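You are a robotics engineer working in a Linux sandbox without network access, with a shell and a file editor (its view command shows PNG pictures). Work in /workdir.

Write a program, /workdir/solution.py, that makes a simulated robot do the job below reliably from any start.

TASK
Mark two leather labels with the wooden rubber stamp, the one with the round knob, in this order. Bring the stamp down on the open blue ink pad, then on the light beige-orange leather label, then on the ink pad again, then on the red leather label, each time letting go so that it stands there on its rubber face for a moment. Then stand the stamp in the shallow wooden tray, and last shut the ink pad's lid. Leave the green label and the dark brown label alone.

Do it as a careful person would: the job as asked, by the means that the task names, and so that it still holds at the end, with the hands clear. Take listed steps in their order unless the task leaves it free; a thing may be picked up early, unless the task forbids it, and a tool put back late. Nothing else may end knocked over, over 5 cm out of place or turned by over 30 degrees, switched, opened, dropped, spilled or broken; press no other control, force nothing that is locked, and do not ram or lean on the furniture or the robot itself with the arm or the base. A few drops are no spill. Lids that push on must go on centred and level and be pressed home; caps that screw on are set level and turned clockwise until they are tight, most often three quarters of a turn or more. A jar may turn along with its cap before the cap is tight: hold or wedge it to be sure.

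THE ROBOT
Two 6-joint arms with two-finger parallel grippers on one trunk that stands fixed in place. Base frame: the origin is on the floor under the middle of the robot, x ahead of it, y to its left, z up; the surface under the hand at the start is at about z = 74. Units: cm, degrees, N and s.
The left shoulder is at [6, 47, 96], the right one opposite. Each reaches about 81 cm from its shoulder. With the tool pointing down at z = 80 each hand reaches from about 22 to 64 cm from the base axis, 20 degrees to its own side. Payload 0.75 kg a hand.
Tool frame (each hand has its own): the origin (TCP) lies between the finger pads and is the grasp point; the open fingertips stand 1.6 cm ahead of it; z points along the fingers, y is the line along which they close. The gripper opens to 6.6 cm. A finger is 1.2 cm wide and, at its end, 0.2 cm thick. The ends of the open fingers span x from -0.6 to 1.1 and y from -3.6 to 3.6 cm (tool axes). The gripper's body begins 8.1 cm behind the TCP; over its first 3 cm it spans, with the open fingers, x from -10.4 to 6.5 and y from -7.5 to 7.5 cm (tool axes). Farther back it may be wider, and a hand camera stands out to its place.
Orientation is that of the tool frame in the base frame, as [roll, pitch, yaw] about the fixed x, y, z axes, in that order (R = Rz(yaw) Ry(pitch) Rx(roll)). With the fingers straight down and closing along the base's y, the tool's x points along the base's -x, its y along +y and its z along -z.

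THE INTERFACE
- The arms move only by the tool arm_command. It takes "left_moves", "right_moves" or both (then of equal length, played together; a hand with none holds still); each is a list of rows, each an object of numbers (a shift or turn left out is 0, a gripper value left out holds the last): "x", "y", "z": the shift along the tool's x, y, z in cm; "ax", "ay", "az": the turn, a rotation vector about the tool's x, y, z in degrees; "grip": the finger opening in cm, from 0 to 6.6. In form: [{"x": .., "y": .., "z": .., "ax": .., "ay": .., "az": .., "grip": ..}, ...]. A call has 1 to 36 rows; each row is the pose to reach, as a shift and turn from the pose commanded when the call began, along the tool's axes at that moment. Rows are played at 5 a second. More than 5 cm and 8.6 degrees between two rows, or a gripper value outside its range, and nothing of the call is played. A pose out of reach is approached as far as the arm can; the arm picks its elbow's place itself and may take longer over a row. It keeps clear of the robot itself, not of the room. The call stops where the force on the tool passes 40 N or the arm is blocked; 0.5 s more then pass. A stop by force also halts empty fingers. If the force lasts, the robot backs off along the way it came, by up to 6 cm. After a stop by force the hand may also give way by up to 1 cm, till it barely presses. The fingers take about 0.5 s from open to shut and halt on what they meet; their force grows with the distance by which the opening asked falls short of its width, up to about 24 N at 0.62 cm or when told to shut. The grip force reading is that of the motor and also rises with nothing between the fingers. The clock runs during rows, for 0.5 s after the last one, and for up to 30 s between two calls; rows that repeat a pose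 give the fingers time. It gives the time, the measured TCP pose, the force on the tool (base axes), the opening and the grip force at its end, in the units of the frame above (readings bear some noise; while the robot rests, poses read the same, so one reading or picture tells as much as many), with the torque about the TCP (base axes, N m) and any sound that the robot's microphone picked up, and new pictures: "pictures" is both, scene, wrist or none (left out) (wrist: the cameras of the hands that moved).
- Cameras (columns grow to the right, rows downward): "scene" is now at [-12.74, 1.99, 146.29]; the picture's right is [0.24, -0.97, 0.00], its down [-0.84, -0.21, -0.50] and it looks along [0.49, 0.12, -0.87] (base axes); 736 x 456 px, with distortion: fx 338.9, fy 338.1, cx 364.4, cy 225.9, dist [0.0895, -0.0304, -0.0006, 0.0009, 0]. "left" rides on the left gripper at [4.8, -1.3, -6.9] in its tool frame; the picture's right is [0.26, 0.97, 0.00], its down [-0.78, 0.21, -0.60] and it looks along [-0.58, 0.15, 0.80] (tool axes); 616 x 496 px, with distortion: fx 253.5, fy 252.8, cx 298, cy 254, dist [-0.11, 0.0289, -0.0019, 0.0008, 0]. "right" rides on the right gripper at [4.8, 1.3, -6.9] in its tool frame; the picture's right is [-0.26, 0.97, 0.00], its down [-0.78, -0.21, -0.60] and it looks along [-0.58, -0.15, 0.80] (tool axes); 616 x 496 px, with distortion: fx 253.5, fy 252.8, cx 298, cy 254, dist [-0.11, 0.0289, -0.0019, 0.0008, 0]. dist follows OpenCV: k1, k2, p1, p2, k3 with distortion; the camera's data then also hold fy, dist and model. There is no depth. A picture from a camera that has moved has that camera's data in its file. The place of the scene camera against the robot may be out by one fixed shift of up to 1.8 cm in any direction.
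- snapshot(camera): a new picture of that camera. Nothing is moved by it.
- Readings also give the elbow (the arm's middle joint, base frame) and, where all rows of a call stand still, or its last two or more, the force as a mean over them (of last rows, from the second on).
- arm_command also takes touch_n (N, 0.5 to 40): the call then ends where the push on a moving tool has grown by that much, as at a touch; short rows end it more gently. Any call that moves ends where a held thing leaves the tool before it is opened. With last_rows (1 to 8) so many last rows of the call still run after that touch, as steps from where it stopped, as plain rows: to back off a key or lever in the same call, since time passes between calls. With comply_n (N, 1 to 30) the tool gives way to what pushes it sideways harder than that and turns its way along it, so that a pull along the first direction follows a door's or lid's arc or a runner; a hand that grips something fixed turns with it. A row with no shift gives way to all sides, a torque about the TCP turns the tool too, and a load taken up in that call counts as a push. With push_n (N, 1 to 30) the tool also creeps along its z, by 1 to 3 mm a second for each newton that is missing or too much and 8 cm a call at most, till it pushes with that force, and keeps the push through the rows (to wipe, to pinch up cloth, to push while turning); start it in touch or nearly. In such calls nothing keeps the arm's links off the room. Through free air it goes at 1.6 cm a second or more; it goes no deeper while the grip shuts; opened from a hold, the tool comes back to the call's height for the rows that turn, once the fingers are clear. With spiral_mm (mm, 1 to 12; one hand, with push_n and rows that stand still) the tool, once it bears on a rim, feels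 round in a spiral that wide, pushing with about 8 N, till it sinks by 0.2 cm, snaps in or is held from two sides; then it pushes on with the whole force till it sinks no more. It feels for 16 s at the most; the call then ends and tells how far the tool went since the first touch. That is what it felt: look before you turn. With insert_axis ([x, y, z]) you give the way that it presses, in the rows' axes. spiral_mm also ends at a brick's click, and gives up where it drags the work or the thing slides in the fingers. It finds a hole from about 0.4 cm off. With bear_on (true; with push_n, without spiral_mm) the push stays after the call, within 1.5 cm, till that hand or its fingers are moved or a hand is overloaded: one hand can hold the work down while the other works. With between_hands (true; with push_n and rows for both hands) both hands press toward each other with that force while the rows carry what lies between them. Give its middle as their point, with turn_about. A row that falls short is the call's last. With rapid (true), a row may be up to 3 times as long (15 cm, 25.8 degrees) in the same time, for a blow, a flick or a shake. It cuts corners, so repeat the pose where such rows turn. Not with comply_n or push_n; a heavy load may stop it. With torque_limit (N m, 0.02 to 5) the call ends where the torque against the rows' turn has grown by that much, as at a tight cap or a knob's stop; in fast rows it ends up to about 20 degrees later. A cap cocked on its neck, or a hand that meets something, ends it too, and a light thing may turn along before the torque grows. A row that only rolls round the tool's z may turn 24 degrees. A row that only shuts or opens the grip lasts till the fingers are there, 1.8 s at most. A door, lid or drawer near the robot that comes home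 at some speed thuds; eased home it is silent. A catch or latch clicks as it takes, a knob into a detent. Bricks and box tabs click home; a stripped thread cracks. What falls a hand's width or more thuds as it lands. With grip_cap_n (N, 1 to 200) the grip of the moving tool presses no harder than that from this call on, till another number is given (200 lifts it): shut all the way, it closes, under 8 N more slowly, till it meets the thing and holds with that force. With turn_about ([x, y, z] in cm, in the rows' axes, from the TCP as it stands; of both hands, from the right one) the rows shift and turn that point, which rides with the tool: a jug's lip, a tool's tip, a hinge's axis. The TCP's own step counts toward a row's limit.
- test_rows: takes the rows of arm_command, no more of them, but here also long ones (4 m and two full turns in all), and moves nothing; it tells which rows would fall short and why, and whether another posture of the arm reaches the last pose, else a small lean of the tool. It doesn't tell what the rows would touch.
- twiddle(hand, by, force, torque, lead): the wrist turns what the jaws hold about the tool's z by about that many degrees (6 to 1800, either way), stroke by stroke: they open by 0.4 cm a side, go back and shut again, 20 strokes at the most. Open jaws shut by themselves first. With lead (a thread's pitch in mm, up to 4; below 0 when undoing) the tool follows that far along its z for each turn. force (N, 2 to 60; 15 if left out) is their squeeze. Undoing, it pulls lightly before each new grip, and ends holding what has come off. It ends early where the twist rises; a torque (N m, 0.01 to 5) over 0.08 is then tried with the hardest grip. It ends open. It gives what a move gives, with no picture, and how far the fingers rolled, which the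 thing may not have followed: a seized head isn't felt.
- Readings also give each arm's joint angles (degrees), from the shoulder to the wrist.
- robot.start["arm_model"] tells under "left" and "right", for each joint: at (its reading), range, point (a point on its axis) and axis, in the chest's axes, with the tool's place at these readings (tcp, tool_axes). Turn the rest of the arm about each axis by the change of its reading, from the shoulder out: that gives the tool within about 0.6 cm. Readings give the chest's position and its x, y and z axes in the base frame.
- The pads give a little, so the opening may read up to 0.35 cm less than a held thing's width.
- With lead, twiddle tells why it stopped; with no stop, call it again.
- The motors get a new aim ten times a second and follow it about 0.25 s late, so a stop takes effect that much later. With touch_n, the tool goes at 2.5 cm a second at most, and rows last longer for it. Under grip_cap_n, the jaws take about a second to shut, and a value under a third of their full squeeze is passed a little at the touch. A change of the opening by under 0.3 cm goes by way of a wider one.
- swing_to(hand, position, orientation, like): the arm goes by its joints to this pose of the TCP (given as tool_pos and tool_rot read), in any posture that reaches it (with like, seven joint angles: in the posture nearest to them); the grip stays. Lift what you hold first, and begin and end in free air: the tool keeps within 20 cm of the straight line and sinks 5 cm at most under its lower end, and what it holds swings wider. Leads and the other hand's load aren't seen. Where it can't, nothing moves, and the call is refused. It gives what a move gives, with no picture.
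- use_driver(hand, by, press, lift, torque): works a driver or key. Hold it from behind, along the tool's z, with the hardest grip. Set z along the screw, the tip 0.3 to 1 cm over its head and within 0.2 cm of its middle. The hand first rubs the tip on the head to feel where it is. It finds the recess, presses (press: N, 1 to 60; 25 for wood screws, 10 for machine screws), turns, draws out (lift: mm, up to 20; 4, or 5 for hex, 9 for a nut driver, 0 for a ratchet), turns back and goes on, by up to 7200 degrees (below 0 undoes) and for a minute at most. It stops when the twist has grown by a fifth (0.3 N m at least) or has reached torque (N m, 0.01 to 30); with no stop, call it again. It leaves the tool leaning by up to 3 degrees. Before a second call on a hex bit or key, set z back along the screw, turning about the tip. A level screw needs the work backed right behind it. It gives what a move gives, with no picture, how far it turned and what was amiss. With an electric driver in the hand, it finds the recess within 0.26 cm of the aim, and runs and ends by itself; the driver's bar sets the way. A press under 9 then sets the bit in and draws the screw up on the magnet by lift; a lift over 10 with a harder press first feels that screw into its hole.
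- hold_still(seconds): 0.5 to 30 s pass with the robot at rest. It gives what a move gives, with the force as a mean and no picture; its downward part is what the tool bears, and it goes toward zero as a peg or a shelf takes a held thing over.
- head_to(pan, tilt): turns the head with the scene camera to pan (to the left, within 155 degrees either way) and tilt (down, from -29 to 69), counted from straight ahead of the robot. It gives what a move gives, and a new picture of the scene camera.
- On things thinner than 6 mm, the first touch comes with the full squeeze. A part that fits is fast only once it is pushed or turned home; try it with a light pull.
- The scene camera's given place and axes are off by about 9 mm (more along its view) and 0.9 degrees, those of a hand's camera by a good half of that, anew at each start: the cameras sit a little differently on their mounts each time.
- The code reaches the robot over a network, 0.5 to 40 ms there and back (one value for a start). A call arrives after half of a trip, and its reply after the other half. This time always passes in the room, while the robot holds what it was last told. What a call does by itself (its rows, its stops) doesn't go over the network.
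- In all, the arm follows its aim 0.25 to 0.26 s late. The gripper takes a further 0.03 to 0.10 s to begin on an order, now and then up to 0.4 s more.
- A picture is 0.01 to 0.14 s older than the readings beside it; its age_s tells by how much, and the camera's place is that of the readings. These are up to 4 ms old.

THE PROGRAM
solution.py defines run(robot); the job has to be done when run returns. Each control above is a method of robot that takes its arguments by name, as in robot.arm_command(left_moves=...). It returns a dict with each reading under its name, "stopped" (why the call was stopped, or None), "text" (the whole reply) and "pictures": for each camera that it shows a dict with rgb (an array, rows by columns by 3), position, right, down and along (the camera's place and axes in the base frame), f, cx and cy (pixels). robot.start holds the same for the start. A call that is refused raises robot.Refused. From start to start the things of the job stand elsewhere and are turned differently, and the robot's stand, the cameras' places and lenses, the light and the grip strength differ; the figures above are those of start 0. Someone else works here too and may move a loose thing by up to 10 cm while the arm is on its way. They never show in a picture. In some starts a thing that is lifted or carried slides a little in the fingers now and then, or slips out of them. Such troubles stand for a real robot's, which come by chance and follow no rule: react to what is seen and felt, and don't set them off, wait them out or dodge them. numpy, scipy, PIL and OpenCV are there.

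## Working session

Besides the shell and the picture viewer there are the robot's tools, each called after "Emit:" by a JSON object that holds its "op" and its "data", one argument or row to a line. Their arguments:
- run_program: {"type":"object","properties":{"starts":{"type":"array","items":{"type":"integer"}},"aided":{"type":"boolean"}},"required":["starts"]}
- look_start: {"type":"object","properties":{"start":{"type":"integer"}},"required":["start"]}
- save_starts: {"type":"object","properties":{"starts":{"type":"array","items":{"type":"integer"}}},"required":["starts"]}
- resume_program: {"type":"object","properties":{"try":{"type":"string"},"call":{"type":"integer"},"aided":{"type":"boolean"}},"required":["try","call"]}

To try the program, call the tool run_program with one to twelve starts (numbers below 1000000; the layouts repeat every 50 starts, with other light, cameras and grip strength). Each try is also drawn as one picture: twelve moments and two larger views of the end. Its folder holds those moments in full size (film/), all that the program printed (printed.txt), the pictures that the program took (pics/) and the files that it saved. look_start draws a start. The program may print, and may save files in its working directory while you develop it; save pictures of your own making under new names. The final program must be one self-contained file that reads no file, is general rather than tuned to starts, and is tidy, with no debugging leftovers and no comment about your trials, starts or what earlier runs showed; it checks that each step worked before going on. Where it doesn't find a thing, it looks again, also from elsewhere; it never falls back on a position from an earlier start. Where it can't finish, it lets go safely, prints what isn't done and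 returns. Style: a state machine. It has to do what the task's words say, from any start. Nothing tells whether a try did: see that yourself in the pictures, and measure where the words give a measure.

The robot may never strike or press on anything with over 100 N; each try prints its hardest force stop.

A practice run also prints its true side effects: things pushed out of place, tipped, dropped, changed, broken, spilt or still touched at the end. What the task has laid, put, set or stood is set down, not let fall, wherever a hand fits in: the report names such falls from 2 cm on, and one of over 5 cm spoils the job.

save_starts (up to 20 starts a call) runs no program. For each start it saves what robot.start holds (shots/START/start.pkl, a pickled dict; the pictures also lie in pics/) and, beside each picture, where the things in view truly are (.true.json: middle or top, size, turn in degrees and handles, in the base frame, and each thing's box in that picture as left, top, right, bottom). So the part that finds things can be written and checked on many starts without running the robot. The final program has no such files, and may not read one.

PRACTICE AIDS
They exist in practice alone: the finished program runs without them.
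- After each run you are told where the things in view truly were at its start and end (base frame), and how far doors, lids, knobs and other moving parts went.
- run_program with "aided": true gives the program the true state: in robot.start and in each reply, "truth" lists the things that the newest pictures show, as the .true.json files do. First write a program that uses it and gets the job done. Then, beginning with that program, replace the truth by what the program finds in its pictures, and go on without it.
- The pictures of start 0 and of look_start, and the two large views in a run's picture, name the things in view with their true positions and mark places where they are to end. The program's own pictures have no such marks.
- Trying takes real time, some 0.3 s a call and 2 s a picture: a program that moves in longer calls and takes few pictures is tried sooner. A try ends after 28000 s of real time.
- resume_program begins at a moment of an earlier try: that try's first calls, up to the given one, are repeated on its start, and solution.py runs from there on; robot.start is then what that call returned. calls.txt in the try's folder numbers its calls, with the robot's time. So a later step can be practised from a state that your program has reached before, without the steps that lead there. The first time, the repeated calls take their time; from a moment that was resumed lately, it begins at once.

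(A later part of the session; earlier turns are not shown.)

Emit:
{"op": "run_program", "data": {
  "starts": [200,201,202,203,204,205,206,208,209,210,220,236]
}}

```text
start 200: the program ran to its end; ended at 228 s after 182 calls; force stops 0; side effects: none; picture: runs/022_start200/film.png
truly, at the start (base frame, cm): rubber stamp middle [42.2, -3.4, 77.9], turned -69.0 degrees; ink pad middle [48.2, 6.6, 74.6], turned 4.0 degrees; leather label middle [53.4, 26.3, 74.2], turned -131.0 degrees; leather label middle [49.0, -14.0, 74.2], turned -112.0 degrees; label tray top [38.7, 26.0, 74.5], turned 106.0 degrees; ink pad lid middle [47.8, 12.3, 78.7], turned to 115.0 degrees (shut 0.0, open 115.0); label tray middle [38.7, 26.0, 74.7], turned 106.0 degrees; leather label middle [36.0, 6.2, 74.2], turned -90.0 degrees; row counter clear key middle [60.6, 23.5, 76.0], slid to -0.0 (shut 0.0, open 0.2); row counter plus key middle [60.6, 26.5, 76.0], slid to -0.0 (shut 0.0, open 0.2); leather label middle [52.0, 36.2, 74.2], turned -90.0 degrees; row counter middle [62.5, 25.2, 74.9], turned -90.0 degrees; mobile phone middle [64.5, 12.7, 74.4], turned -73.0 degrees; care card middle [61.5, -1.8, 74.0], turned -103.0 degrees; pale yarn ball middle [64.0, 42.8, 78.0], turned -90.0 degrees; granny square middle [65.0, -23.0, 74.3], its own corners [[57.1, -20.0, 74.3], [62.0, -30.9, 74.3], [72.9, -26.0, 74.3], [68.0, -15.1, 74.3]], 100% lying open
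truly, at the end (base frame, cm): rubber stamp middle [39.6, 26.2, 78.4], turned 126.0 degrees; ink pad middle [47.2, -0.8, 74.6], turned 6.0 degrees; leather label middle [53.4, 26.4, 74.2], turned -131.0 degrees; leather label middle [49.0, -14.0, 74.2], turned -112.0 degrees; label tray top [38.7, 26.0, 74.5], turned 106.0 degrees; ink pad lid middle [47.2, -1.1, 75.5], turned to -0.0 degrees (shut 0.0, open 115.0); stitch chart middle [43.4, 63.2, 74.0], its own corners [[35.5, 70.5, 74.0], [35.6, 55.9, 74.0], [51.4, 56.0, 74.0], [51.3, 70.6, 74.0]], 100% lying open; label tray middle [38.7, 26.0, 74.7], turned 106.0 degrees; leather label middle [52.0, 36.2, 74.2], turned -90.0 degrees; crochet hook middle [44.5, 72.7, 75.4], turned -8.0 degrees; yarn scale tare button middle [58.8, -61.4, 75.9], slid to -0.0 (shut 0.0, open 0.2); pale yarn ball middle [64.0, 42.8, 78.0], turned -90.0 degrees; bead bowl middle [63.0, -39.0, 76.6], turned -90.0 degrees; yarn ball middle [44.5, 77.0, 78.8], turned -90.0 degrees; mottled yarn ball middle [66.3, 51.6, 78.3], turned -90.0 degrees; stoneware plate middle [44.7, 77.1, 75.3], turned -90.0 degrees
truly, parts that move: ink pad lid turns from 0 (shut) to 115 (open) degrees: 115 at the start, -0 to 115 on the way, -0 at the end; row counter clear key slides from 0 (shut) to 2 (open) mm: -0 at the start, -0 to -0 on the way, -0 at the end; row counter plus key slides from 0 (shut) to 2 (open) mm: -0 at the start, -0 to -0 on the way, -0 at the end; yarn scale tare button slides from 0 (shut) to 2 (open) mm: -0 at the start, -0 to -0 on the way, -0 at the end
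The stamp stood on the pad.
The stamp stood on the beige label.
The stamp stood on the pad.
The stamp stood on the red label.
The stamp stood in the tray.
The ink pad's lid is shut.
The job is done.
looks 50 calls 182 real 420

start 201: the program ran to its end; ended at 219 s after 173 calls; force stops 0; side effects: none; picture: runs/022_start201/film.png
truly, at the start (base frame, cm): rubber stamp middle [26.7, -18.3, 77.9], turned 19.0 degrees; ink pad middle [35.3, -0.8, 74.6], turned 40.0 degrees; leather label middle [42.2, 12.1, 74.2], turned -93.0 degrees; leather label middle [33.8, -15.9, 74.2], turned -75.0 degrees; label tray top [29.6, 18.7, 74.5], turned 16.0 degrees; ink pad lid middle [31.6, 3.6, 78.7], turned to 115.0 degrees (shut 0.0, open 115.0); label tray middle [29.6, 18.7, 74.7], turned 16.0 degrees; care card middle [50.1, -10.0, 74.0], turned -103.0 degrees; row counter clear key middle [49.2, 15.3, 76.0], slid to -0.0 (shut 0.0, open 0.2); row counter plus key middle [49.2, 18.3, 76.0], slid to -0.0 (shut 0.0, open 0.2); leather label middle [24.6, -2.0, 74.2], turned -90.0 degrees; leather label middle [40.6, 28.0, 74.2], turned -90.0 degrees; row counter middle [51.1, 17.0, 74.9], turned -90.0 degrees; granny square middle [60.0, -28.0, 74.3], its own corners [[52.1, -25.0, 74.3], [57.0, -35.9, 74.3], [67.9, -31.1, 74.3], [63.0, -20.1, 74.3]], 100% lying open; mobile phone middle [53.1, 4.5, 74.4], turned -73.0 degrees; bead bowl middle [58.0, -44.0, 76.6], turned -90.0 degrees
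truly, at the end (base frame, cm): rubber stamp middle [29.8, 18.9, 78.4], turned 147.0 degrees; ink pad middle [35.3, -0.8, 74.6], turned 40.0 degrees; leather label middle [42.2, 12.0, 74.2], turned -93.0 degrees; leather label middle [33.8, -15.9, 74.2], turned -75.0 degrees; label tray top [29.6, 18.7, 74.5], turned 16.0 degrees; ink pad lid middle [35.5, -1.0, 75.5], turned to -0.0 degrees (shut 0.0, open 115.0); stitch chart middle [38.5, 58.2, 74.0], its own corners [[30.5, 65.5, 74.0], [30.6, 50.9, 74.0], [46.4, 51.0, 74.0], [46.3, 65.6, 74.0]], 100% lying open; leather label middle [40.6, 28.0, 74.2], turned -90.0 degrees; crochet hook middle [39.5, 67.7, 75.4], turned -8.0 degrees; yarn ball middle [39.5, 72.0, 78.8], turned -90.0 degrees; bead bowl middle [58.0, -44.0, 76.6], turned -90.0 degrees; pale yarn ball middle [59.0, 37.8, 78.0], turned -90.0 degrees; mottled yarn ball middle [61.4, 46.6, 78.3], turned -90.0 degrees; stoneware plate middle [39.7, 72.1, 75.3], turned -90.0 degrees; label tray middle [29.6, 18.7, 74.7], turned 16.0 degrees; yarn scale tare button middle [53.8, -66.4, 75.9], slid to -0.0 (shut 0.0, open 0.2)
truly, parts that move: ink pad lid turns from 0 (shut) to 115 (open) degrees: 115 at the start, -0 to 115 on the way, -0 at the end; row counter clear key slides from 0 (shut) to 2 (open) mm: -0 at the start, -0 to -0 on the way, -0 at the end; row counter plus key slides from 0 (shut) to 2 (open) mm: -0 at the start, -0 to -0 on the way, -0 at the end; yarn scale tare button slides from 0 (shut) to 2 (open) mm: -0 at the start, -0 to -0 on the way, -0 at the end
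The stamp stood on the pad.
The stamp stood on the beige label.
The stamp stood on the pad.
The stamp stood on the red label.
The stamp stood in the tray.
The ink pad's lid is shut.
The job is done.
looks 47 calls 173 real 400

start 202: the program ran to its end; ended at 269 s after 210 calls; force stops 0; side effects: none; picture: runs/022_start202/film.png
truly, at the start (base frame, cm): rubber stamp middle [23.9, -19.7, 77.9], turned -91.0 degrees; ink pad middle [30.7, 3.0, 74.6], turned -86.0 degrees; leather label middle [35.1, 12.8, 74.2], turned 5.0 degrees; leather label middle [41.2, -16.9, 74.2], turned 17.0 degrees; label tray top [27.4, 30.0, 74.5], turned 89.0 degrees; ink pad lid middle [36.4, 3.4, 78.7], turned to 115.0 degrees (shut 0.0, open 115.0); row counter clear key middle [47.1, 20.3, 76.0], slid to -0.0 (shut 0.0, open 0.2); row counter plus key middle [47.1, 23.3, 76.0], slid to -0.0 (shut 0.0, open 0.2); row counter middle [49.0, 22.0, 74.9], turned -90.0 degrees; leather label middle [38.5, 33.0, 74.2], turned -90.0 degrees; label tray middle [27.4, 30.0, 74.7], turned 89.0 degrees; mobile phone middle [51.0, 9.5, 74.4], turned -73.0 degrees; crochet hook middle [66.0, 22.0, 82.4], turned 136.0 degrees; crochet hook middle [66.5, 25.5, 82.5], turned 9.0 degrees; care card middle [48.0, -5.0, 74.0], turned -103.0 degrees; pale yarn ball middle [54.0, 42.8, 78.0], turned -90.0 degrees
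truly, at the end (base frame, cm): rubber stamp middle [28.3, 30.0, 78.4], turned -76.0 degrees; ink pad middle [30.7, 3.0, 74.6], turned -86.0 degrees; leather label middle [35.1, 12.8, 74.2], turned 5.0 degrees; leather label middle [41.2, -16.9, 74.2], turned 17.0 degrees; label tray top [27.4, 30.0, 74.5], turned 89.0 degrees; ink pad lid middle [30.5, 3.0, 75.5], turned to -0.0 degrees (shut 0.0, open 115.0); leather label middle [38.5, 33.0, 74.2], turned -90.0 degrees; label tray middle [27.4, 30.0, 74.7], turned 89.0 degrees; pale yarn ball middle [54.0, 42.8, 78.0], turned -90.0 degrees; stitch chart middle [33.4, 63.2, 74.0], its own corners [[25.5, 70.5, 74.0], [25.6, 55.9, 74.0], [41.4, 56.0, 74.0], [41.3, 70.6, 74.0]], 100% lying open; bead bowl middle [53.0, -39.0, 76.6], turned -90.0 degrees; yarn scale tare button middle [48.8, -61.4, 75.9], slid to -0.0 (shut 0.0, open 0.2); mottled yarn ball middle [56.3, 51.6, 78.3], turned -90.0 degrees; row counter plus key middle [47.1, 23.3, 76.0], slid to -0.0 (shut 0.0, open 0.2); crochet hook middle [34.5, 72.7, 75.4], turned -8.0 degrees; yarn scale middle [58.0, -57.0, 74.9], turned -97.0 degrees
truly, parts that move: ink pad lid turns from 0 (shut) to 115 (open) degrees: 115 at the start, -0 to 115 on the way, -0 at the end; row counter clear key slides from 0 (shut) to 2 (open) mm: -0 at the start, -0 to -0 on the way, -0 at the end; row counter plus key slides from 0 (shut) to 2 (open) mm: -0 at the start, -0 to -0 on the way, -0 at the end; yarn scale tare button slides from 0 (shut) to 2 (open) mm: -0 at the start, -0 to -0 on the way, -0 at the end
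The stamp stood on the pad.
The stamp stood on the beige label.
The stamp stood on the pad.
The stamp stood on the red label.
The stamp stood in the tray.
The ink pad's lid is shut.
The job is done.
looks 58 calls 210 real 474

start 203: the program ran to its end; ended at 187 s after 161 calls; force stops 0; side effects: none; picture: runs/022_start203/film.png
truly, at the start (base frame, cm): rubber stamp middle [42.9, -6.5, 77.9], turned -29.0 degrees; ink pad middle [44.2, 13.9, 74.6], turned 80.0 degrees; leather label middle [54.0, 34.7, 74.2], turned -58.0 degrees; leather label middle [54.0, 8.1, 74.2], turned -73.0 degrees; label tray top [35.8, 30.4, 74.5], turned 40.0 degrees; ink pad lid middle [38.6, 14.9, 78.7], turned to 115.0 degrees (shut 0.0, open 115.0); leather label middle [36.0, 13.0, 74.2], turned -90.0 degrees; leather label middle [52.0, 43.0, 74.2], turned -90.0 degrees; label tray middle [35.8, 30.4, 74.7], turned 40.0 degrees; row counter plus key middle [60.6, 33.3, 76.0], slid to -0.0 (shut 0.0, open 0.2); row counter clear key middle [60.6, 30.3, 76.0], slid to -0.0 (shut 0.0, open 0.2); pale yarn ball middle [64.0, 47.8, 78.0], turned -90.0 degrees; row counter middle [62.5, 32.0, 74.9], turned -90.0 degrees; care card middle [61.5, 5.0, 74.0], turned -103.0 degrees; mottled yarn ball middle [66.3, 56.6, 78.3], turned -90.0 degrees; pale yarn ball middle [73.4, 45.0, 78.0], turned -90.0 degrees
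truly, at the end (base frame, cm): rubber stamp middle [35.9, 30.4, 78.4], turned -129.0 degrees; ink pad middle [44.3, 13.9, 74.6], turned 80.0 degrees; leather label middle [54.0, 34.7, 74.2], turned -58.0 degrees; leather label middle [54.0, 8.1, 74.2], turned -73.0 degrees; label tray top [35.8, 30.4, 74.5], turned 40.0 degrees; ink pad lid middle [44.5, 13.8, 75.5], turned to -0.0 degrees (shut 0.0, open 115.0); label tray middle [35.8, 30.4, 74.7], turned 40.0 degrees; leather label middle [52.0, 43.0, 74.2], turned -90.0 degrees; stitch chart middle [43.4, 68.2, 74.0], its own corners [[35.5, 75.5, 74.0], [35.6, 60.9, 74.0], [51.4, 61.0, 74.0], [51.3, 75.6, 74.0]], 100% lying open; yarn scale tare button middle [58.8, -56.4, 75.9], slid to -0.0 (shut 0.0, open 0.2); pale yarn ball middle [64.0, 47.8, 78.0], turned -90.0 degrees; row counter plus key middle [60.6, 33.3, 76.0], slid to -0.0 (shut 0.0, open 0.2); bead bowl middle [63.0, -34.0, 76.6], turned -90.0 degrees; row counter clear key middle [60.6, 30.3, 76.0], slid to -0.0 (shut 0.0, open 0.2); row counter middle [62.5, 32.0, 74.9], turned -90.0 degrees; mottled yarn ball middle [66.3, 56.6, 78.3], turned -90.0 degrees
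truly, parts that move: ink pad lid turns from 0 (shut) to 115 (open) degrees: 115 at the start, -0 to 115 on the way, -0 at the end; row counter plus key slides from 0 (shut) to 2 (open) mm: -0 at the start, -0 to -0 on the way, -0 at the end; row counter clear key slides from 0 (shut) to 2 (open) mm: -0 at the start, -0 to -0 on the way, -0 at the end; yarn scale tare button slides from 0 (shut) to 2 (open) mm: -0 at the start, -0 to -0 on the way, -0 at the end
The stamp stood on the pad.
The stamp stood on the beige label.
The stamp stood on the pad.
The stamp stood on the red label.
The stamp stood in the tray.
The ink pad's lid is shut.
The job is done.
looks 45 calls 161 real 375

start 204: the program ran to its end; ended at 215 s after 161 calls; force stops 0; side effects: none; picture: runs/022_start204/film.png
truly, at the start (base frame, cm): rubber stamp middle [29.9, -17.0, 77.9], turned -20.0 degrees; ink pad middle [32.4, 0.5, 74.6], turned -77.0 degrees; leather label middle [43.0, 19.0, 74.2], turned -90.0 degrees; leather label middle [44.9, -14.8, 74.2], turned 75.0 degrees; label tray top [32.7, 19.0, 74.5], turned -42.0 degrees; ink pad lid middle [38.0, 1.7, 78.7], turned to 115.0 degrees (shut 0.0, open 115.0); label tray middle [32.7, 19.0, 74.7], turned -42.0 degrees; leather label middle [26.0, 3.0, 74.2], turned -90.0 degrees; care card middle [51.5, -5.0, 74.0], turned -103.0 degrees; row counter clear key middle [50.6, 20.3, 76.0], slid to -0.0 (shut 0.0, open 0.2); row counter plus key middle [50.6, 23.3, 76.0], slid to -0.0 (shut 0.0, open 0.2); leather label middle [42.0, 33.0, 74.2], turned -90.0 degrees; row counter middle [52.5, 22.0, 74.9], turned -90.0 degrees; mobile phone middle [54.5, 9.5, 74.4], turned -73.0 degrees; granny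 square middle [60.0, -23.0, 74.3], its own corners [[52.1, -20.0, 74.3], [57.0, -30.9, 74.3], [67.9, -26.0, 74.3], [63.0, -15.1, 74.3]], 100% lying open; bead bowl middle [58.0, -39.0, 76.6], turned -90.0 degrees
truly, at the end (base frame, cm): rubber stamp middle [32.8, 19.2, 78.4], turned -82.0 degrees; ink pad middle [32.4, 0.5, 74.6], turned -77.0 degrees; leather label middle [42.9, 18.9, 74.2], turned -90.0 degrees; leather label middle [44.9, -14.8, 74.2], turned 75.0 degrees; label tray top [32.7, 19.0, 74.5], turned -42.0 degrees; ink pad lid middle [32.2, 0.5, 75.5], turned to -0.0 degrees (shut 0.0, open 115.0); leather label middle [42.0, 33.0, 74.2], turned -90.0 degrees; stitch chart middle [38.4, 63.2, 74.0], its own corners [[30.5, 70.5, 74.0], [30.6, 55.9, 74.0], [46.4, 56.0, 74.0], [46.3, 70.6, 74.0]], 100% lying open; pale yarn ball middle [59.0, 42.8, 78.0], turned -90.0 degrees; bead bowl middle [58.0, -39.0, 76.6], turned -90.0 degrees; yarn scale tare button middle [53.8, -61.4, 75.9], slid to -0.0 (shut 0.0, open 0.2); mottled yarn ball middle [61.3, 51.6, 78.3], turned -90.0 degrees; crochet hook middle [39.5, 72.7, 75.4], turned -8.0 degrees; label tray middle [32.7, 19.0, 74.7], turned -42.0 degrees; row counter plus key middle [50.6, 23.3, 76.0], slid to -0.0 (shut 0.0, open 0.2); yarn ball middle [39.5, 77.0, 78.8], turned -90.0 degrees
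truly, parts that move: ink pad lid turns from 0 (shut) to 115 (open) degrees: 115 at the start, -0 to 115 on the way, -0 at the end; row counter clear key slides from 0 (shut) to 2 (open) mm: -0 at the start, -0 to -0 on the way, -0 at the end; row counter plus key slides from 0 (shut) to 2 (open) mm: -0 at the start, -0 to -0 on the way, -0 at the end; yarn scale tare button slides from 0 (shut) to 2 (open) mm: -0 at the start, -0 to -0 on the way, -0 at the end
The stamp stood on the pad.
The stamp stood on the beige label.
The stamp stood on the pad.
The stamp stood on the red label.
The stamp stood in the tray.
The ink pad's lid is shut.
The job is done.
looks 44 calls 161 real 386

start 205: the program ran to its end; ended at 265 s after 187 calls; force stops 0; side effects: none; picture: runs/022_start205/film.png
truly, at the start (base frame, cm): rubber stamp middle [25.7, -8.5, 77.9], turned -172.0 degrees; ink pad middle [33.0, -0.1, 74.6], turned -162.0 degrees; leather label middle [40.5, 21.0, 74.2], turned 79.0 degrees; leather label middle [39.0, -24.6, 74.2], turned -137.0 degrees; label tray top [29.7, 23.2, 74.5], turned 5.0 degrees; ink pad lid middle [34.8, -5.5, 78.7], turned to 115.0 degrees (shut 0.0, open 115.0); leather label middle [40.4, 28.0, 74.2], turned -90.0 degrees; row counter plus key middle [49.0, 18.3, 76.0], slid to -0.0 (shut 0.0, open 0.2); label tray middle [29.7, 23.2, 74.7], turned 5.0 degrees; row counter clear key middle [49.0, 15.3, 76.0], slid to -0.0 (shut 0.0, open 0.2); row counter middle [50.9, 17.0, 74.9], turned -90.0 degrees; leather label middle [24.4, -2.0, 74.2], turned -90.0 degrees; pale yarn ball middle [59.0, 37.8, 78.0], turned -90.0 degrees; care card middle [49.9, -10.0, 74.0], turned -103.0 degrees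; crochet hook middle [68.4, 20.5, 82.5], turned 9.0 degrees; crochet hook middle [67.9, 17.0, 82.4], turned 136.0 degrees
truly, at the end (base frame, cm): rubber stamp middle [29.5, 23.0, 78.4], turned -174.0 degrees; ink pad middle [33.0, -0.1, 74.6], turned -162.0 degrees; leather label middle [40.5, 21.0, 74.2], turned 79.0 degrees; leather label middle [39.0, -24.6, 74.2], turned -137.0 degrees; label tray top [29.6, 23.2, 74.5], turned 6.0 degrees; ink pad lid middle [32.9, 0.1, 75.5], turned to -0.0 degrees (shut 0.0, open 115.0); stitch chart middle [38.5, 58.2, 74.0], its own corners [[30.5, 65.5, 74.0], [30.6, 50.9, 74.0], [46.4, 51.0, 74.0], [46.3, 65.6, 74.0]], 100% lying open; leather label middle [40.4, 28.0, 74.2], turned -90.0 degrees; crochet hook middle [39.5, 67.7, 75.4], turned -8.0 degrees; label tray middle [29.6, 23.2, 74.7], turned 6.0 degrees; pale yarn ball middle [59.0, 37.8, 78.0], turned -90.0 degrees; yarn ball middle [39.5, 72.0, 78.8], turned -90.0 degrees; bead bowl middle [58.0, -44.0, 76.6], turned -90.0 degrees; mottled yarn ball middle [61.4, 46.6, 78.3], turned -90.0 degrees; stoneware plate middle [39.7, 72.1, 75.3], turned -90.0 degrees; yarn scale tare button middle [53.8, -66.4, 75.9], slid to -0.0 (shut 0.0, open 0.2)
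truly, parts that move: ink pad lid turns from 0 (shut) to 115 (open) degrees: 115 at the start, -0 to 115 on the way, -0 at the end; row counter plus key slides from 0 (shut) to 2 (open) mm: -0 at the start, -0 to -0 on the way, -0 at the end; row counter clear key slides from 0 (shut) to 2 (open) mm: -0 at the start, -0 to -0 on the way, -0 at the end; yarn scale tare button slides from 0 (shut) to 2 (open) mm: -0 at the start, -0 to -0 on the way, -0 at the end
The stamp stood on the pad.
The stamp stood on the beige label.
The stamp stood on the pad.
The stamp stood on the red label.
The stamp stood in the tray.
The ink pad's lid is shut.
The job is done.
looks 52 calls 187 real 482

start 206: the program ran to its end; ended at 255 s after 202 calls; force stops 0; side effects: none; picture: runs/022_start206/film.png
truly, at the start (base frame, cm): rubber stamp middle [35.8, -4.0, 77.9], turned -144.0 degrees; ink pad middle [49.1, 7.9, 74.6], turned -120.0 degrees; leather label middle [50.3, 27.2, 74.2], turned 137.0 degrees; leather label middle [62.2, -11.8, 74.2], turned 75.0 degrees; label tray top [39.5, 27.8, 74.5], turned 104.0 degrees; ink pad lid middle [54.0, 5.0, 78.7], turned to 115.0 degrees (shut 0.0, open 115.0); leather label middle [52.0, 38.6, 74.2], turned -90.0 degrees; label tray middle [39.5, 27.8, 74.7], turned 104.0 degrees; pale yarn ball middle [64.0, 42.8, 78.0], turned -90.0 degrees; row counter plus key middle [60.6, 28.9, 76.0], slid to -0.0 (shut 0.0, open 0.2); row counter middle [62.5, 27.6, 74.9], turned -90.0 degrees; mottled yarn ball middle [66.4, 51.6, 78.3], turned -90.0 degrees; leather label middle [36.0, 8.6, 74.2], turned -90.0 degrees; pale yarn ball middle [73.4, 40.0, 78.0], turned -90.0 degrees; stitch chart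 middle [43.5, 63.2, 74.0], its own corners [[35.5, 70.5, 74.0], [35.6, 55.9, 74.0], [51.4, 56.0, 74.0], [51.3, 70.6, 74.0]], 100% lying open; crochet hook middle [80.0, 31.1, 82.5], turned 6.0 degrees
truly, at the end (base frame, cm): rubber stamp middle [40.2, 27.9, 78.4], turned -60.0 degrees; ink pad middle [49.1, 7.9, 74.6], turned -120.0 degrees; leather label middle [50.3, 27.2, 74.2], turned 137.0 degrees; leather label middle [62.2, -11.8, 74.2], turned 75.0 degrees; label tray top [39.5, 27.8, 74.5], turned 104.0 degrees; ink pad lid middle [48.9, 8.0, 75.5], turned to -0.0 degrees (shut 0.0, open 115.0); label tray middle [39.5, 27.8, 74.7], turned 104.0 degrees; leather label middle [52.0, 38.6, 74.2], turned -90.0 degrees; stitch chart middle [43.5, 63.2, 74.0], its own corners [[35.5, 70.5, 74.0], [35.6, 55.9, 74.0], [51.4, 56.0, 74.0], [51.3, 70.6, 74.0]], 100% lying open; yarn scale tare button middle [58.8, -61.4, 75.9], slid to -0.0 (shut 0.0, open 0.2); pale yarn ball middle [64.0, 42.8, 78.0], turned -90.0 degrees; bead bowl middle [63.0, -39.0, 76.6], turned -90.0 degrees; crochet hook middle [44.5, 72.7, 75.4], turned -8.0 degrees; yarn ball middle [44.5, 76.9, 78.8], turned -90.0 degrees; row counter plus key middle [60.6, 28.9, 76.0], slid to -0.0 (shut 0.0, open 0.2); mottled yarn ball middle [66.4, 51.6, 78.3], turned -90.0 degrees
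truly, parts that move: ink pad lid turns from 0 (shut) to 115 (open) degrees: 115 at the start, -0 to 115 on the way, -0 at the end; row counter plus key slides from 0 (shut) to 2 (open) mm: -0 at the start, -0 to -0 on the way, -0 at the end; yarn scale tare button slides from 0 (shut) to 2 (open) mm: -0 at the start, -0 to -0 on the way, -0 at the end; row counter clear key slides from 0 (shut) to 2 (open) mm: -0 at the start, -0 to -0 on the way, -0 at the end; press ram slides from 0 (shut) to 50 (open) mm: -0 at the start, -0 to -0 on the way, -0 at the end
The stamp stood on the pad.
The stamp stood on the beige label.
The stamp stood on the pad.
The stamp stood on the red label.
The stamp stood in the tray.
The ink pad's lid is shut.
The job is done.
looks 51 calls 202 real 469

start 208: the program ran to its end; ended at 241 s after 185 calls; force stops 0; side effects: none; picture: runs/022_start208/film.png
truly, at the start (base frame, cm): rubber stamp middle [42.8, -14.2, 77.9], turned 120.0 degrees; ink pad middle [39.8, 10.1, 74.6], turned 130.0 degrees; leather label middle [47.0, 26.1, 74.2], turned 100.0 degrees; leather label middle [49.7, -8.1, 74.2], turned -87.0 degrees; label tray top [28.8, 28.4, 74.5], turned 12.0 degrees; ink pad lid middle [35.4, 6.4, 78.7], turned to 115.0 degrees (shut 0.0, open 115.0); leather label middle [31.0, 9.0, 74.2], turned -90.0 degrees; label tray middle [28.8, 28.4, 74.7], turned 12.0 degrees; row counter clear key middle [55.6, 26.3, 76.0], slid to -0.0 (shut 0.0, open 0.2); care card middle [56.5, 1.0, 74.0], turned -103.0 degrees; row counter plus key middle [55.6, 29.3, 76.0], slid to -0.0 (shut 0.0, open 0.2); leather label middle [47.0, 39.0, 74.2], turned -90.0 degrees; row counter middle [57.5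, 28.0, 74.9], turned -90.0 degrees; mobile phone middle [59.5, 15.5, 74.4], turned -73.0 degrees; pale yarn ball middle [59.0, 42.8, 78.0], turned -90.0 degrees; granny square middle [60.0, -23.0, 74.3], its own corners [[52.1, -20.0, 74.3], [57.0, -30.9, 74.3], [67.9, -26.1, 74.3], [63.0, -15.1, 74.3]], 100% lying open
truly, at the end (base frame, cm): rubber stamp middle [29.2, 28.2, 78.4], turned 58.0 degrees; ink pad middle [39.8, 10.1, 74.6], turned 130.0 degrees; leather label middle [47.0, 26.1, 74.2], turned 100.0 degrees; leather label middle [49.7, -8.1, 74.2], turned -87.0 degrees; label tray top [28.8, 28.4, 74.5], turned 12.0 degrees; ink pad lid middle [40.0, 10.2, 75.5], turned to -0.0 degrees (shut 0.0, open 115.0); leather label middle [47.0, 39.0, 74.2], turned -90.0 degrees; label tray middle [28.8, 28.4, 74.7], turned 12.0 degrees; stitch chart middle [38.5, 63.2, 74.0], its own corners [[30.5, 70.5, 74.0], [30.6, 55.9, 74.0], [46.4, 56.0, 74.0], [46.3, 70.6, 74.0]], 100% lying open; pale yarn ball middle [59.0, 42.8, 78.0], turned -90.0 degrees; mottled yarn ball middle [61.4, 51.6, 78.3], turned -90.0 degrees; yarn scale tare button middle [53.8, -61.4, 75.9], slid to -0.0 (shut 0.0, open 0.2); row counter plus key middle [55.6, 29.3, 76.0], slid to -0.0 (shut 0.0, open 0.2); bead bowl middle [58.0, -39.0, 76.6], turned -90.0 degrees; crochet hook middle [39.5, 72.7, 75.4], turned -8.0 degrees; row counter clear key middle [55.6, 26.3, 76.0], slid to -0.0 (shut 0.0, open 0.2)
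truly, parts that move: ink pad lid turns from 0 (shut) to 115 (open) degrees: 115 at the start, -0 to 115 on the way, -0 at the end; row counter clear key slides from 0 (shut) to 2 (open) mm: -0 at the start, -0 to -0 on the way, -0 at the end; row counter plus key slides from 0 (shut) to 2 (open) mm: -0 at the start, -0 to -0 on the way, -0 at the end; yarn scale tare button slides from 0 (shut) to 2 (open) mm: -0 at the start, -0 to -0 on the way, -0 at the end
The stamp stood on the pad.
The stamp stood on the beige label.
The stamp stood on the pad.
The stamp stood on the red label.
The stamp stood in the tray.
The ink pad's lid is shut.
The job is done.
looks 48 calls 185 real 422

start 209: the program ran to its end; ended at 239 s after 177 calls; force stops 0; side effects: none; picture: runs/022_start209/film.png
truly, at the start (base frame, cm): rubber stamp middle [46.7, -15.4, 77.9], turned -26.0 degrees; ink pad middle [46.4, 4.4, 74.6], turned -108.0 degrees; leather label middle [44.6, 22.9, 74.2], turned -142.0 degrees; leather label middle [44.1, -21.3, 74.2], turned -9.0 degrees; label tray top [34.0, 14.8, 74.5], turned 92.0 degrees; ink pad lid middle [51.8, 2.6, 78.7], turned to 115.0 degrees (shut 0.0, open 115.0); label tray middle [34.0, 14.8, 74.7], turned 92.0 degrees; leather label middle [36.0, 1.9, 74.2], turned -90.0 degrees; leather label middle [52.0, 31.9, 74.2], turned -90.0 degrees; row counter clear key middle [60.6, 19.2, 76.0], slid to -0.0 (shut 0.0, open 0.2); row counter plus key middle [60.6, 22.2, 76.0], slid to -0.0 (shut 0.0, open 0.2); row counter middle [62.5, 20.9, 74.9], turned -90.0 degrees; mobile phone middle [64.5, 8.4, 74.4], turned -73.0 degrees; pale yarn ball middle [64.0, 37.8, 78.0], turned -90.0 degrees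; care card middle [61.5, -6.1, 74.0], turned -103.0 degrees; pale yarn ball middle [73.4, 35.0, 78.0], turned -90.0 degrees
truly, at the end (base frame, cm): rubber stamp middle [34.3, 15.0, 78.4], turned -79.0 degrees; ink pad middle [46.4, 4.4, 74.6], turned -108.0 degrees; leather label middle [44.6, 22.9, 74.2], turned -142.0 degrees; leather label middle [44.1, -21.3, 74.2], turned -9.0 degrees; label tray top [34.0, 14.8, 74.5], turned 92.0 degrees; ink pad lid middle [46.1, 4.5, 75.5], turned to -0.0 degrees (shut 0.0, open 115.0); stitch chart middle [43.5, 58.2, 74.0], its own corners [[35.5, 65.5, 74.0], [35.6, 50.9, 74.0], [51.4, 51.0, 74.0], [51.3, 65.6, 74.0]], 100% lying open; leather label middle [52.0, 31.9, 74.2], turned -90.0 degrees; crochet hook middle [44.5, 67.7, 75.4], turned -8.0 degrees; yarn ball middle [44.5, 71.9, 78.8], turned -90.0 degrees; stoneware plate middle [44.7, 72.1, 75.3], turned -90.0 degrees; pale yarn ball middle [64.0, 37.8, 78.0], turned -90.0 degrees; bead bowl middle [63.0, -44.0, 76.6], turned -90.0 degrees; mottled yarn ball middle [66.4, 46.6, 78.3], turned -90.0 degrees; label tray middle [34.0, 14.8, 74.7], turned 92.0 degrees; yarn scale tare button middle [58.8, -66.4, 75.9], slid to -0.0 (shut 0.0, open 0.2)
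truly, parts that move: ink pad lid turns from 0 (shut) to 115 (open) degrees: 115 at the start, -0 to 115 on the way, -0 at the end; row counter clear key slides from 0 (shut) to 2 (open) mm: -0 at the start, -0 to -0 on the way, -0 at the end; row counter plus key slides from 0 (shut) to 2 (open) mm: -0 at the start, -0 to -0 on the way, -0 at the end; yarn scale tare button slides from 0 (shut) to 2 (open) mm: -0 at the start, -0 to -0 on the way, -0 at the end
The stamp stood on the pad.
The stamp stood on the beige label.
The stamp stood on the pad.
The stamp stood on the red label.
The stamp stood in the tray.
The ink pad's lid is shut.
The job is done.
looks 46 calls 177 real 437

start 210: the program ran to its end; ended at 214 s after 175 calls; force stops 0; side effects: none; picture: runs/022_start210/film.png
truly, at the start (base frame, cm): rubber stamp middle [30.6, -10.5, 77.9], turned 154.0 degrees; ink pad middle [31.8, 9.3, 74.6], turned 118.0 degrees; leather label middle [35.8, 26.6, 74.2], turned 14.0 degrees; leather label middle [25.0, -1.3, 74.2], turned 32.0 degrees; label tray top [27.1, 34.4, 74.5], turned -88.0 degrees; ink pad lid middle [26.8, 6.6, 78.7], turned to 115.0 degrees (shut 0.0, open 115.0); row counter plus key middle [43.4, 28.3, 76.0], slid to -0.0 (shut 0.0, open 0.2); leather label middle [34.8, 38.0, 74.2], turned -90.0 degrees; row counter clear key middle [43.4, 25.3, 76.0], slid to -0.0 (shut 0.0, open 0.2); row counter middle [45.3, 27.0, 74.9], turned -90.0 degrees; care card middle [44.3, 0.0, 74.0], turned -103.0 degrees; label tray middle [27.1, 34.4, 74.7], turned -88.0 degrees; pale yarn ball middle [54.0, 47.8, 78.0], turned -90.0 degrees; crochet hook middle [62.8, 30.5, 82.5], turned 9.0 degrees; crochet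 hook middle [62.3, 27.0, 82.4], turned 136.0 degrees; mobile phone middle [47.3, 14.5, 74.4], turned -73.0 degrees
truly, at the end (base frame, cm): rubber stamp middle [27.1, 34.3, 78.4], turned 96.0 degrees; ink pad middle [31.8, 9.3, 74.6], turned 118.0 degrees; leather label middle [35.8, 26.6, 74.2], turned 14.0 degrees; leather label middle [25.0, -1.3, 74.2], turned 32.0 degrees; label tray top [27.1, 34.4, 74.5], turned -88.0 degrees; ink pad lid middle [32.0, 9.4, 75.5], turned to -0.0 degrees (shut 0.0, open 115.0); leather label middle [34.8, 38.0, 74.2], turned -90.0 degrees; label tray middle [27.1, 34.4, 74.7], turned -88.0 degrees; pale yarn ball middle [54.0, 47.8, 78.0], turned -90.0 degrees; yarn scale tare button middle [48.8, -56.4, 75.9], slid to -0.0 (shut 0.0, open 0.2); row counter plus key middle [43.4, 28.3, 76.0], slid to -0.0 (shut 0.0, open 0.2); row counter clear key middle [43.4, 25.3, 76.0], slid to -0.0 (shut 0.0, open 0.2); mottled yarn ball middle [56.3, 56.6, 78.3], turned -90.0 degrees; row counter middle [45.3, 27.0, 74.9], turned -90.0 degrees; bead bowl middle [53.0, -34.0, 76.6], turned -90.0 degrees; stitch chart middle [33.4, 68.2, 74.0], its own corners [[25.5, 75.5, 74.0], [25.6, 60.9, 74.0], [41.4, 61.0, 74.0], [41.3, 75.6, 74.0]], 100% lying open
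truly, parts that move: ink pad lid turns from 0 (shut) to 115 (open) degrees: 115 at the start, -0 to 115 on the way, -0 at the end; row counter plus key slides from 0 (shut) to 2 (open) mm: -0 at the start, -0 to -0 on the way, -0 at the end; row counter clear key slides from 0 (shut) to 2 (open) mm: -0 at the start, -0 to -0 on the way, -0 at the end; yarn scale tare button slides from 0 (shut) to 2 (open) mm: -0 at the start, -0 to -0 on the way, -0 at the end
The stamp stood on the pad.
The stamp stood on the beige label.
The stamp stood on the pad.
The stamp stood on the red label.
The stamp stood in the tray.
The ink pad's lid is shut.
The job is done.
looks 51 calls 175 real 399

start 220: the program ran to its end; ended at 244 s after 182 calls; force stops 0; side effects: none; picture: runs/022_start220/film.png
truly, at the start (base frame, cm): rubber stamp middle [46.4, -8.5, 77.9], turned -156.0 degrees; ink pad middle [46.4, 1.3, 74.6], turned 3.0 degrees; leather label middle [51.6, 29.5, 74.2], turned 6.0 degrees; leather label middle [55.2, -21.8, 74.2], turned -83.0 degrees; label tray top [47.9, 16.1, 74.5], turned -84.0 degrees; ink pad lid middle [46.1, 7.0, 78.7], turned to 115.0 degrees (shut 0.0, open 115.0); label tray middle [47.9, 16.1, 74.7], turned -84.0 degrees; leather label middle [36.0, 5.7, 74.2], turned -90.0 degrees; leather label middle [52.0, 35.7, 74.2], turned -90.0 degrees; row counter clear key middle [60.6, 23.0, 76.0], slid to -0.0 (shut 0.0, open 0.2); row counter plus key middle [60.6, 26.0, 76.0], slid to -0.0 (shut 0.0, open 0.2); row counter middle [62.5, 24.7, 74.9], turned -90.0 degrees; mobile phone middle [64.5, 12.2, 74.4], turned -73.0 degrees; pale yarn ball middle [64.0, 42.8, 78.0], turned -90.0 degrees;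 care card middle [61.5, -2.3, 74.0], turned -103.0 degrees
truly, at the end (base frame, cm): rubber stamp middle [48.0, 15.9, 78.4], turned 94.0 degrees; ink pad middle [46.4, 1.3, 74.6], turned 3.0 degrees; leather label middle [51.6, 29.5, 74.2], turned 6.0 degrees; leather label middle [55.2, -21.8, 74.2], turned -83.0 degrees; label tray top [47.9, 16.1, 74.5], turned -84.0 degrees; ink pad lid middle [46.4, 1.1, 75.5], turned to -0.0 degrees (shut 0.0, open 115.0); stitch chart middle [43.5, 63.2, 74.0], its own corners [[35.5, 70.5, 74.0], [35.6, 55.9, 74.0], [51.4, 56.0, 74.0], [51.3, 70.6, 74.0]], 100% lying open; leather label middle [52.0, 35.7, 74.2], turned -90.0 degrees; pale yarn ball middle [64.0, 42.8, 78.0], turned -90.0 degrees; crochet hook middle [44.5, 72.7, 75.4], turned -8.0 degrees; yarn scale tare button middle [58.8, -61.4, 75.9], slid to -0.0 (shut 0.0, open 0.2); bead bowl middle [63.0, -39.0, 76.6], turned -90.0 degrees; yarn ball middle [44.5, 76.9, 78.8], turned -90.0 degrees; mottled yarn ball middle [66.4, 51.6, 78.3], turned -90.0 degrees; row counter plus key middle [60.6, 26.0, 76.0], slid to -0.0 (shut 0.0, open 0.2); stoneware plate middle [44.7, 77.1, 75.3], turned -90.0 degrees
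truly, parts that move: ink pad lid turns from 0 (shut) to 115 (open) degrees: 115 at the start, -0 to 115 on the way, -0 at the end; row counter clear key slides from 0 (shut) to 2 (open) mm: -0 at the start, -0 to -0 on the way, -0 at the end; row counter plus key slides from 0 (shut) to 2 (open) mm: -0 at the start, -0 to -0 on the way, -0 at the end; yarn scale tare button slides from 0 (shut) to 2 (open) mm: -0 at the start, -0 to -0 on the way, -0 at the end; press ram slides from 0 (shut) to 50 (open) mm: -0 at the start, -0 to -0 on the way, -0 at the end
The stamp stood on the pad.
The stamp stood on the beige label.
The stamp stood on the pad.
The stamp stood on the red label.
The stamp stood in the tray.
The ink pad's lid is shut.
The job is done.
looks 51 calls 182 real 468

start 236: the program ran to its end; ended at 198 s after 167 calls; force stops 0; side effects: none; picture: runs/022_start236/film.png
truly, at the start (base frame, cm): rubber stamp middle [34.6, -14.1, 77.9], turned -125.0 degrees; ink pad middle [32.2, 8.5, 74.6], turned 67.0 degrees; leather label middle [40.2, 28.5, 74.2], turned -124.0 degrees; leather label middle [25.9, -8.0, 74.2], turned 138.0 degrees; label tray top [25.4, 25.6, 74.5], turned 157.0 degrees; ink pad lid middle [26.9, 10.7, 78.7], turned to 115.0 degrees (shut 0.0, open 115.0); care card middle [48.0, 0.0, 74.0], turned -103.0 degrees; leather label middle [22.5, 8.0, 74.2], turned -90.0 degrees; row counter plus key middle [47.1, 28.3, 76.0], slid to -0.0 (shut 0.0, open 0.2); row counter clear key middle [47.1, 25.3, 76.0], slid to -0.0 (shut 0.0, open 0.2); row counter middle [49.0, 27.0, 74.9], turned -90.0 degrees; leather label middle [38.5, 38.0, 74.2], turned -90.0 degrees; granny square middle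 [55.0, -18.0, 74.3], its own corners [[47.1, -15.0, 74.3], [52.0, -25.9, 74.3], [62.9, -21.1, 74.3], [58.0, -10.1, 74.3]], 100% lying open; mobile phone middle [51.0, 14.5, 74.4], turned -73.0 degrees; label tray middle [25.4, 25.6, 74.7], turned 157.0 degrees; crochet hook middle [66.0, 27.0, 82.4], turned 136.0 degrees
truly, at the end (base frame, cm): rubber stamp middle [25.3, 25.6, 78.4], turned -23.0 degrees; ink pad middle [32.3, 8.5, 74.6], turned 67.0 degrees; leather label middle [40.1, 28.6, 74.2], turned -125.0 degrees; leather label middle [25.9, -8.0, 74.2], turned 138.0 degrees; label tray top [25.4, 25.6, 74.5], turned 157.0 degrees; ink pad lid middle [32.5, 8.4, 75.5], turned to -0.0 degrees (shut 0.0, open 115.0); leather label middle [38.5, 38.0, 74.2], turned -90.0 degrees; yarn scale tare button middle [48.8, -56.4, 75.9], slid to -0.0 (shut 0.0, open 0.2); pale yarn ball middle [54.0, 47.8, 78.0], turned -90.0 degrees; row counter plus key middle [47.1, 28.3, 76.0], slid to -0.0 (shut 0.0, open 0.2); bead bowl middle [53.0, -34.0, 76.6], turned -90.0 degrees; label tray middle [25.4, 25.6, 74.7], turned 157.0 degrees; mottled yarn ball middle [56.4, 56.6, 78.3], turned -90.0 degrees; stitch chart middle [33.5, 68.2, 74.0], its own corners [[25.5, 75.5, 74.0], [25.6, 60.9, 74.0], [41.4, 61.0, 74.0], [41.3, 75.6, 74.0]], 100% lying open; row counter middle [49.0, 27.0, 74.9], turned -90.0 degrees; yarn scale middle [58.0, -52.0, 74.9], turned -97.0 degrees
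truly, parts that move: ink pad lid turns from 0 (shut) to 115 (open) degrees: 115 at the start, -0 to 115 on the way, -0 at the end; row counter plus key slides from 0 (shut) to 2 (open) mm: -0 at the start, -0 to -0 on the way, -0 at the end; row counter clear key slides from 0 (shut) to 2 (open) mm: -0 at the start, -0 to -0 on the way, -0 at the end; yarn scale tare button slides from 0 (shut) to 2 (open) mm: -0 at the start, -0 to -0 on the way, -0 at the end
The stamp stood on the pad.
The stamp stood on the beige label.
The stamp stood on the pad.
The stamp stood on the red label.
The stamp stood in the tray.
The ink pad's lid is shut.
The job is done.
looks 46 calls 167 real 389
```

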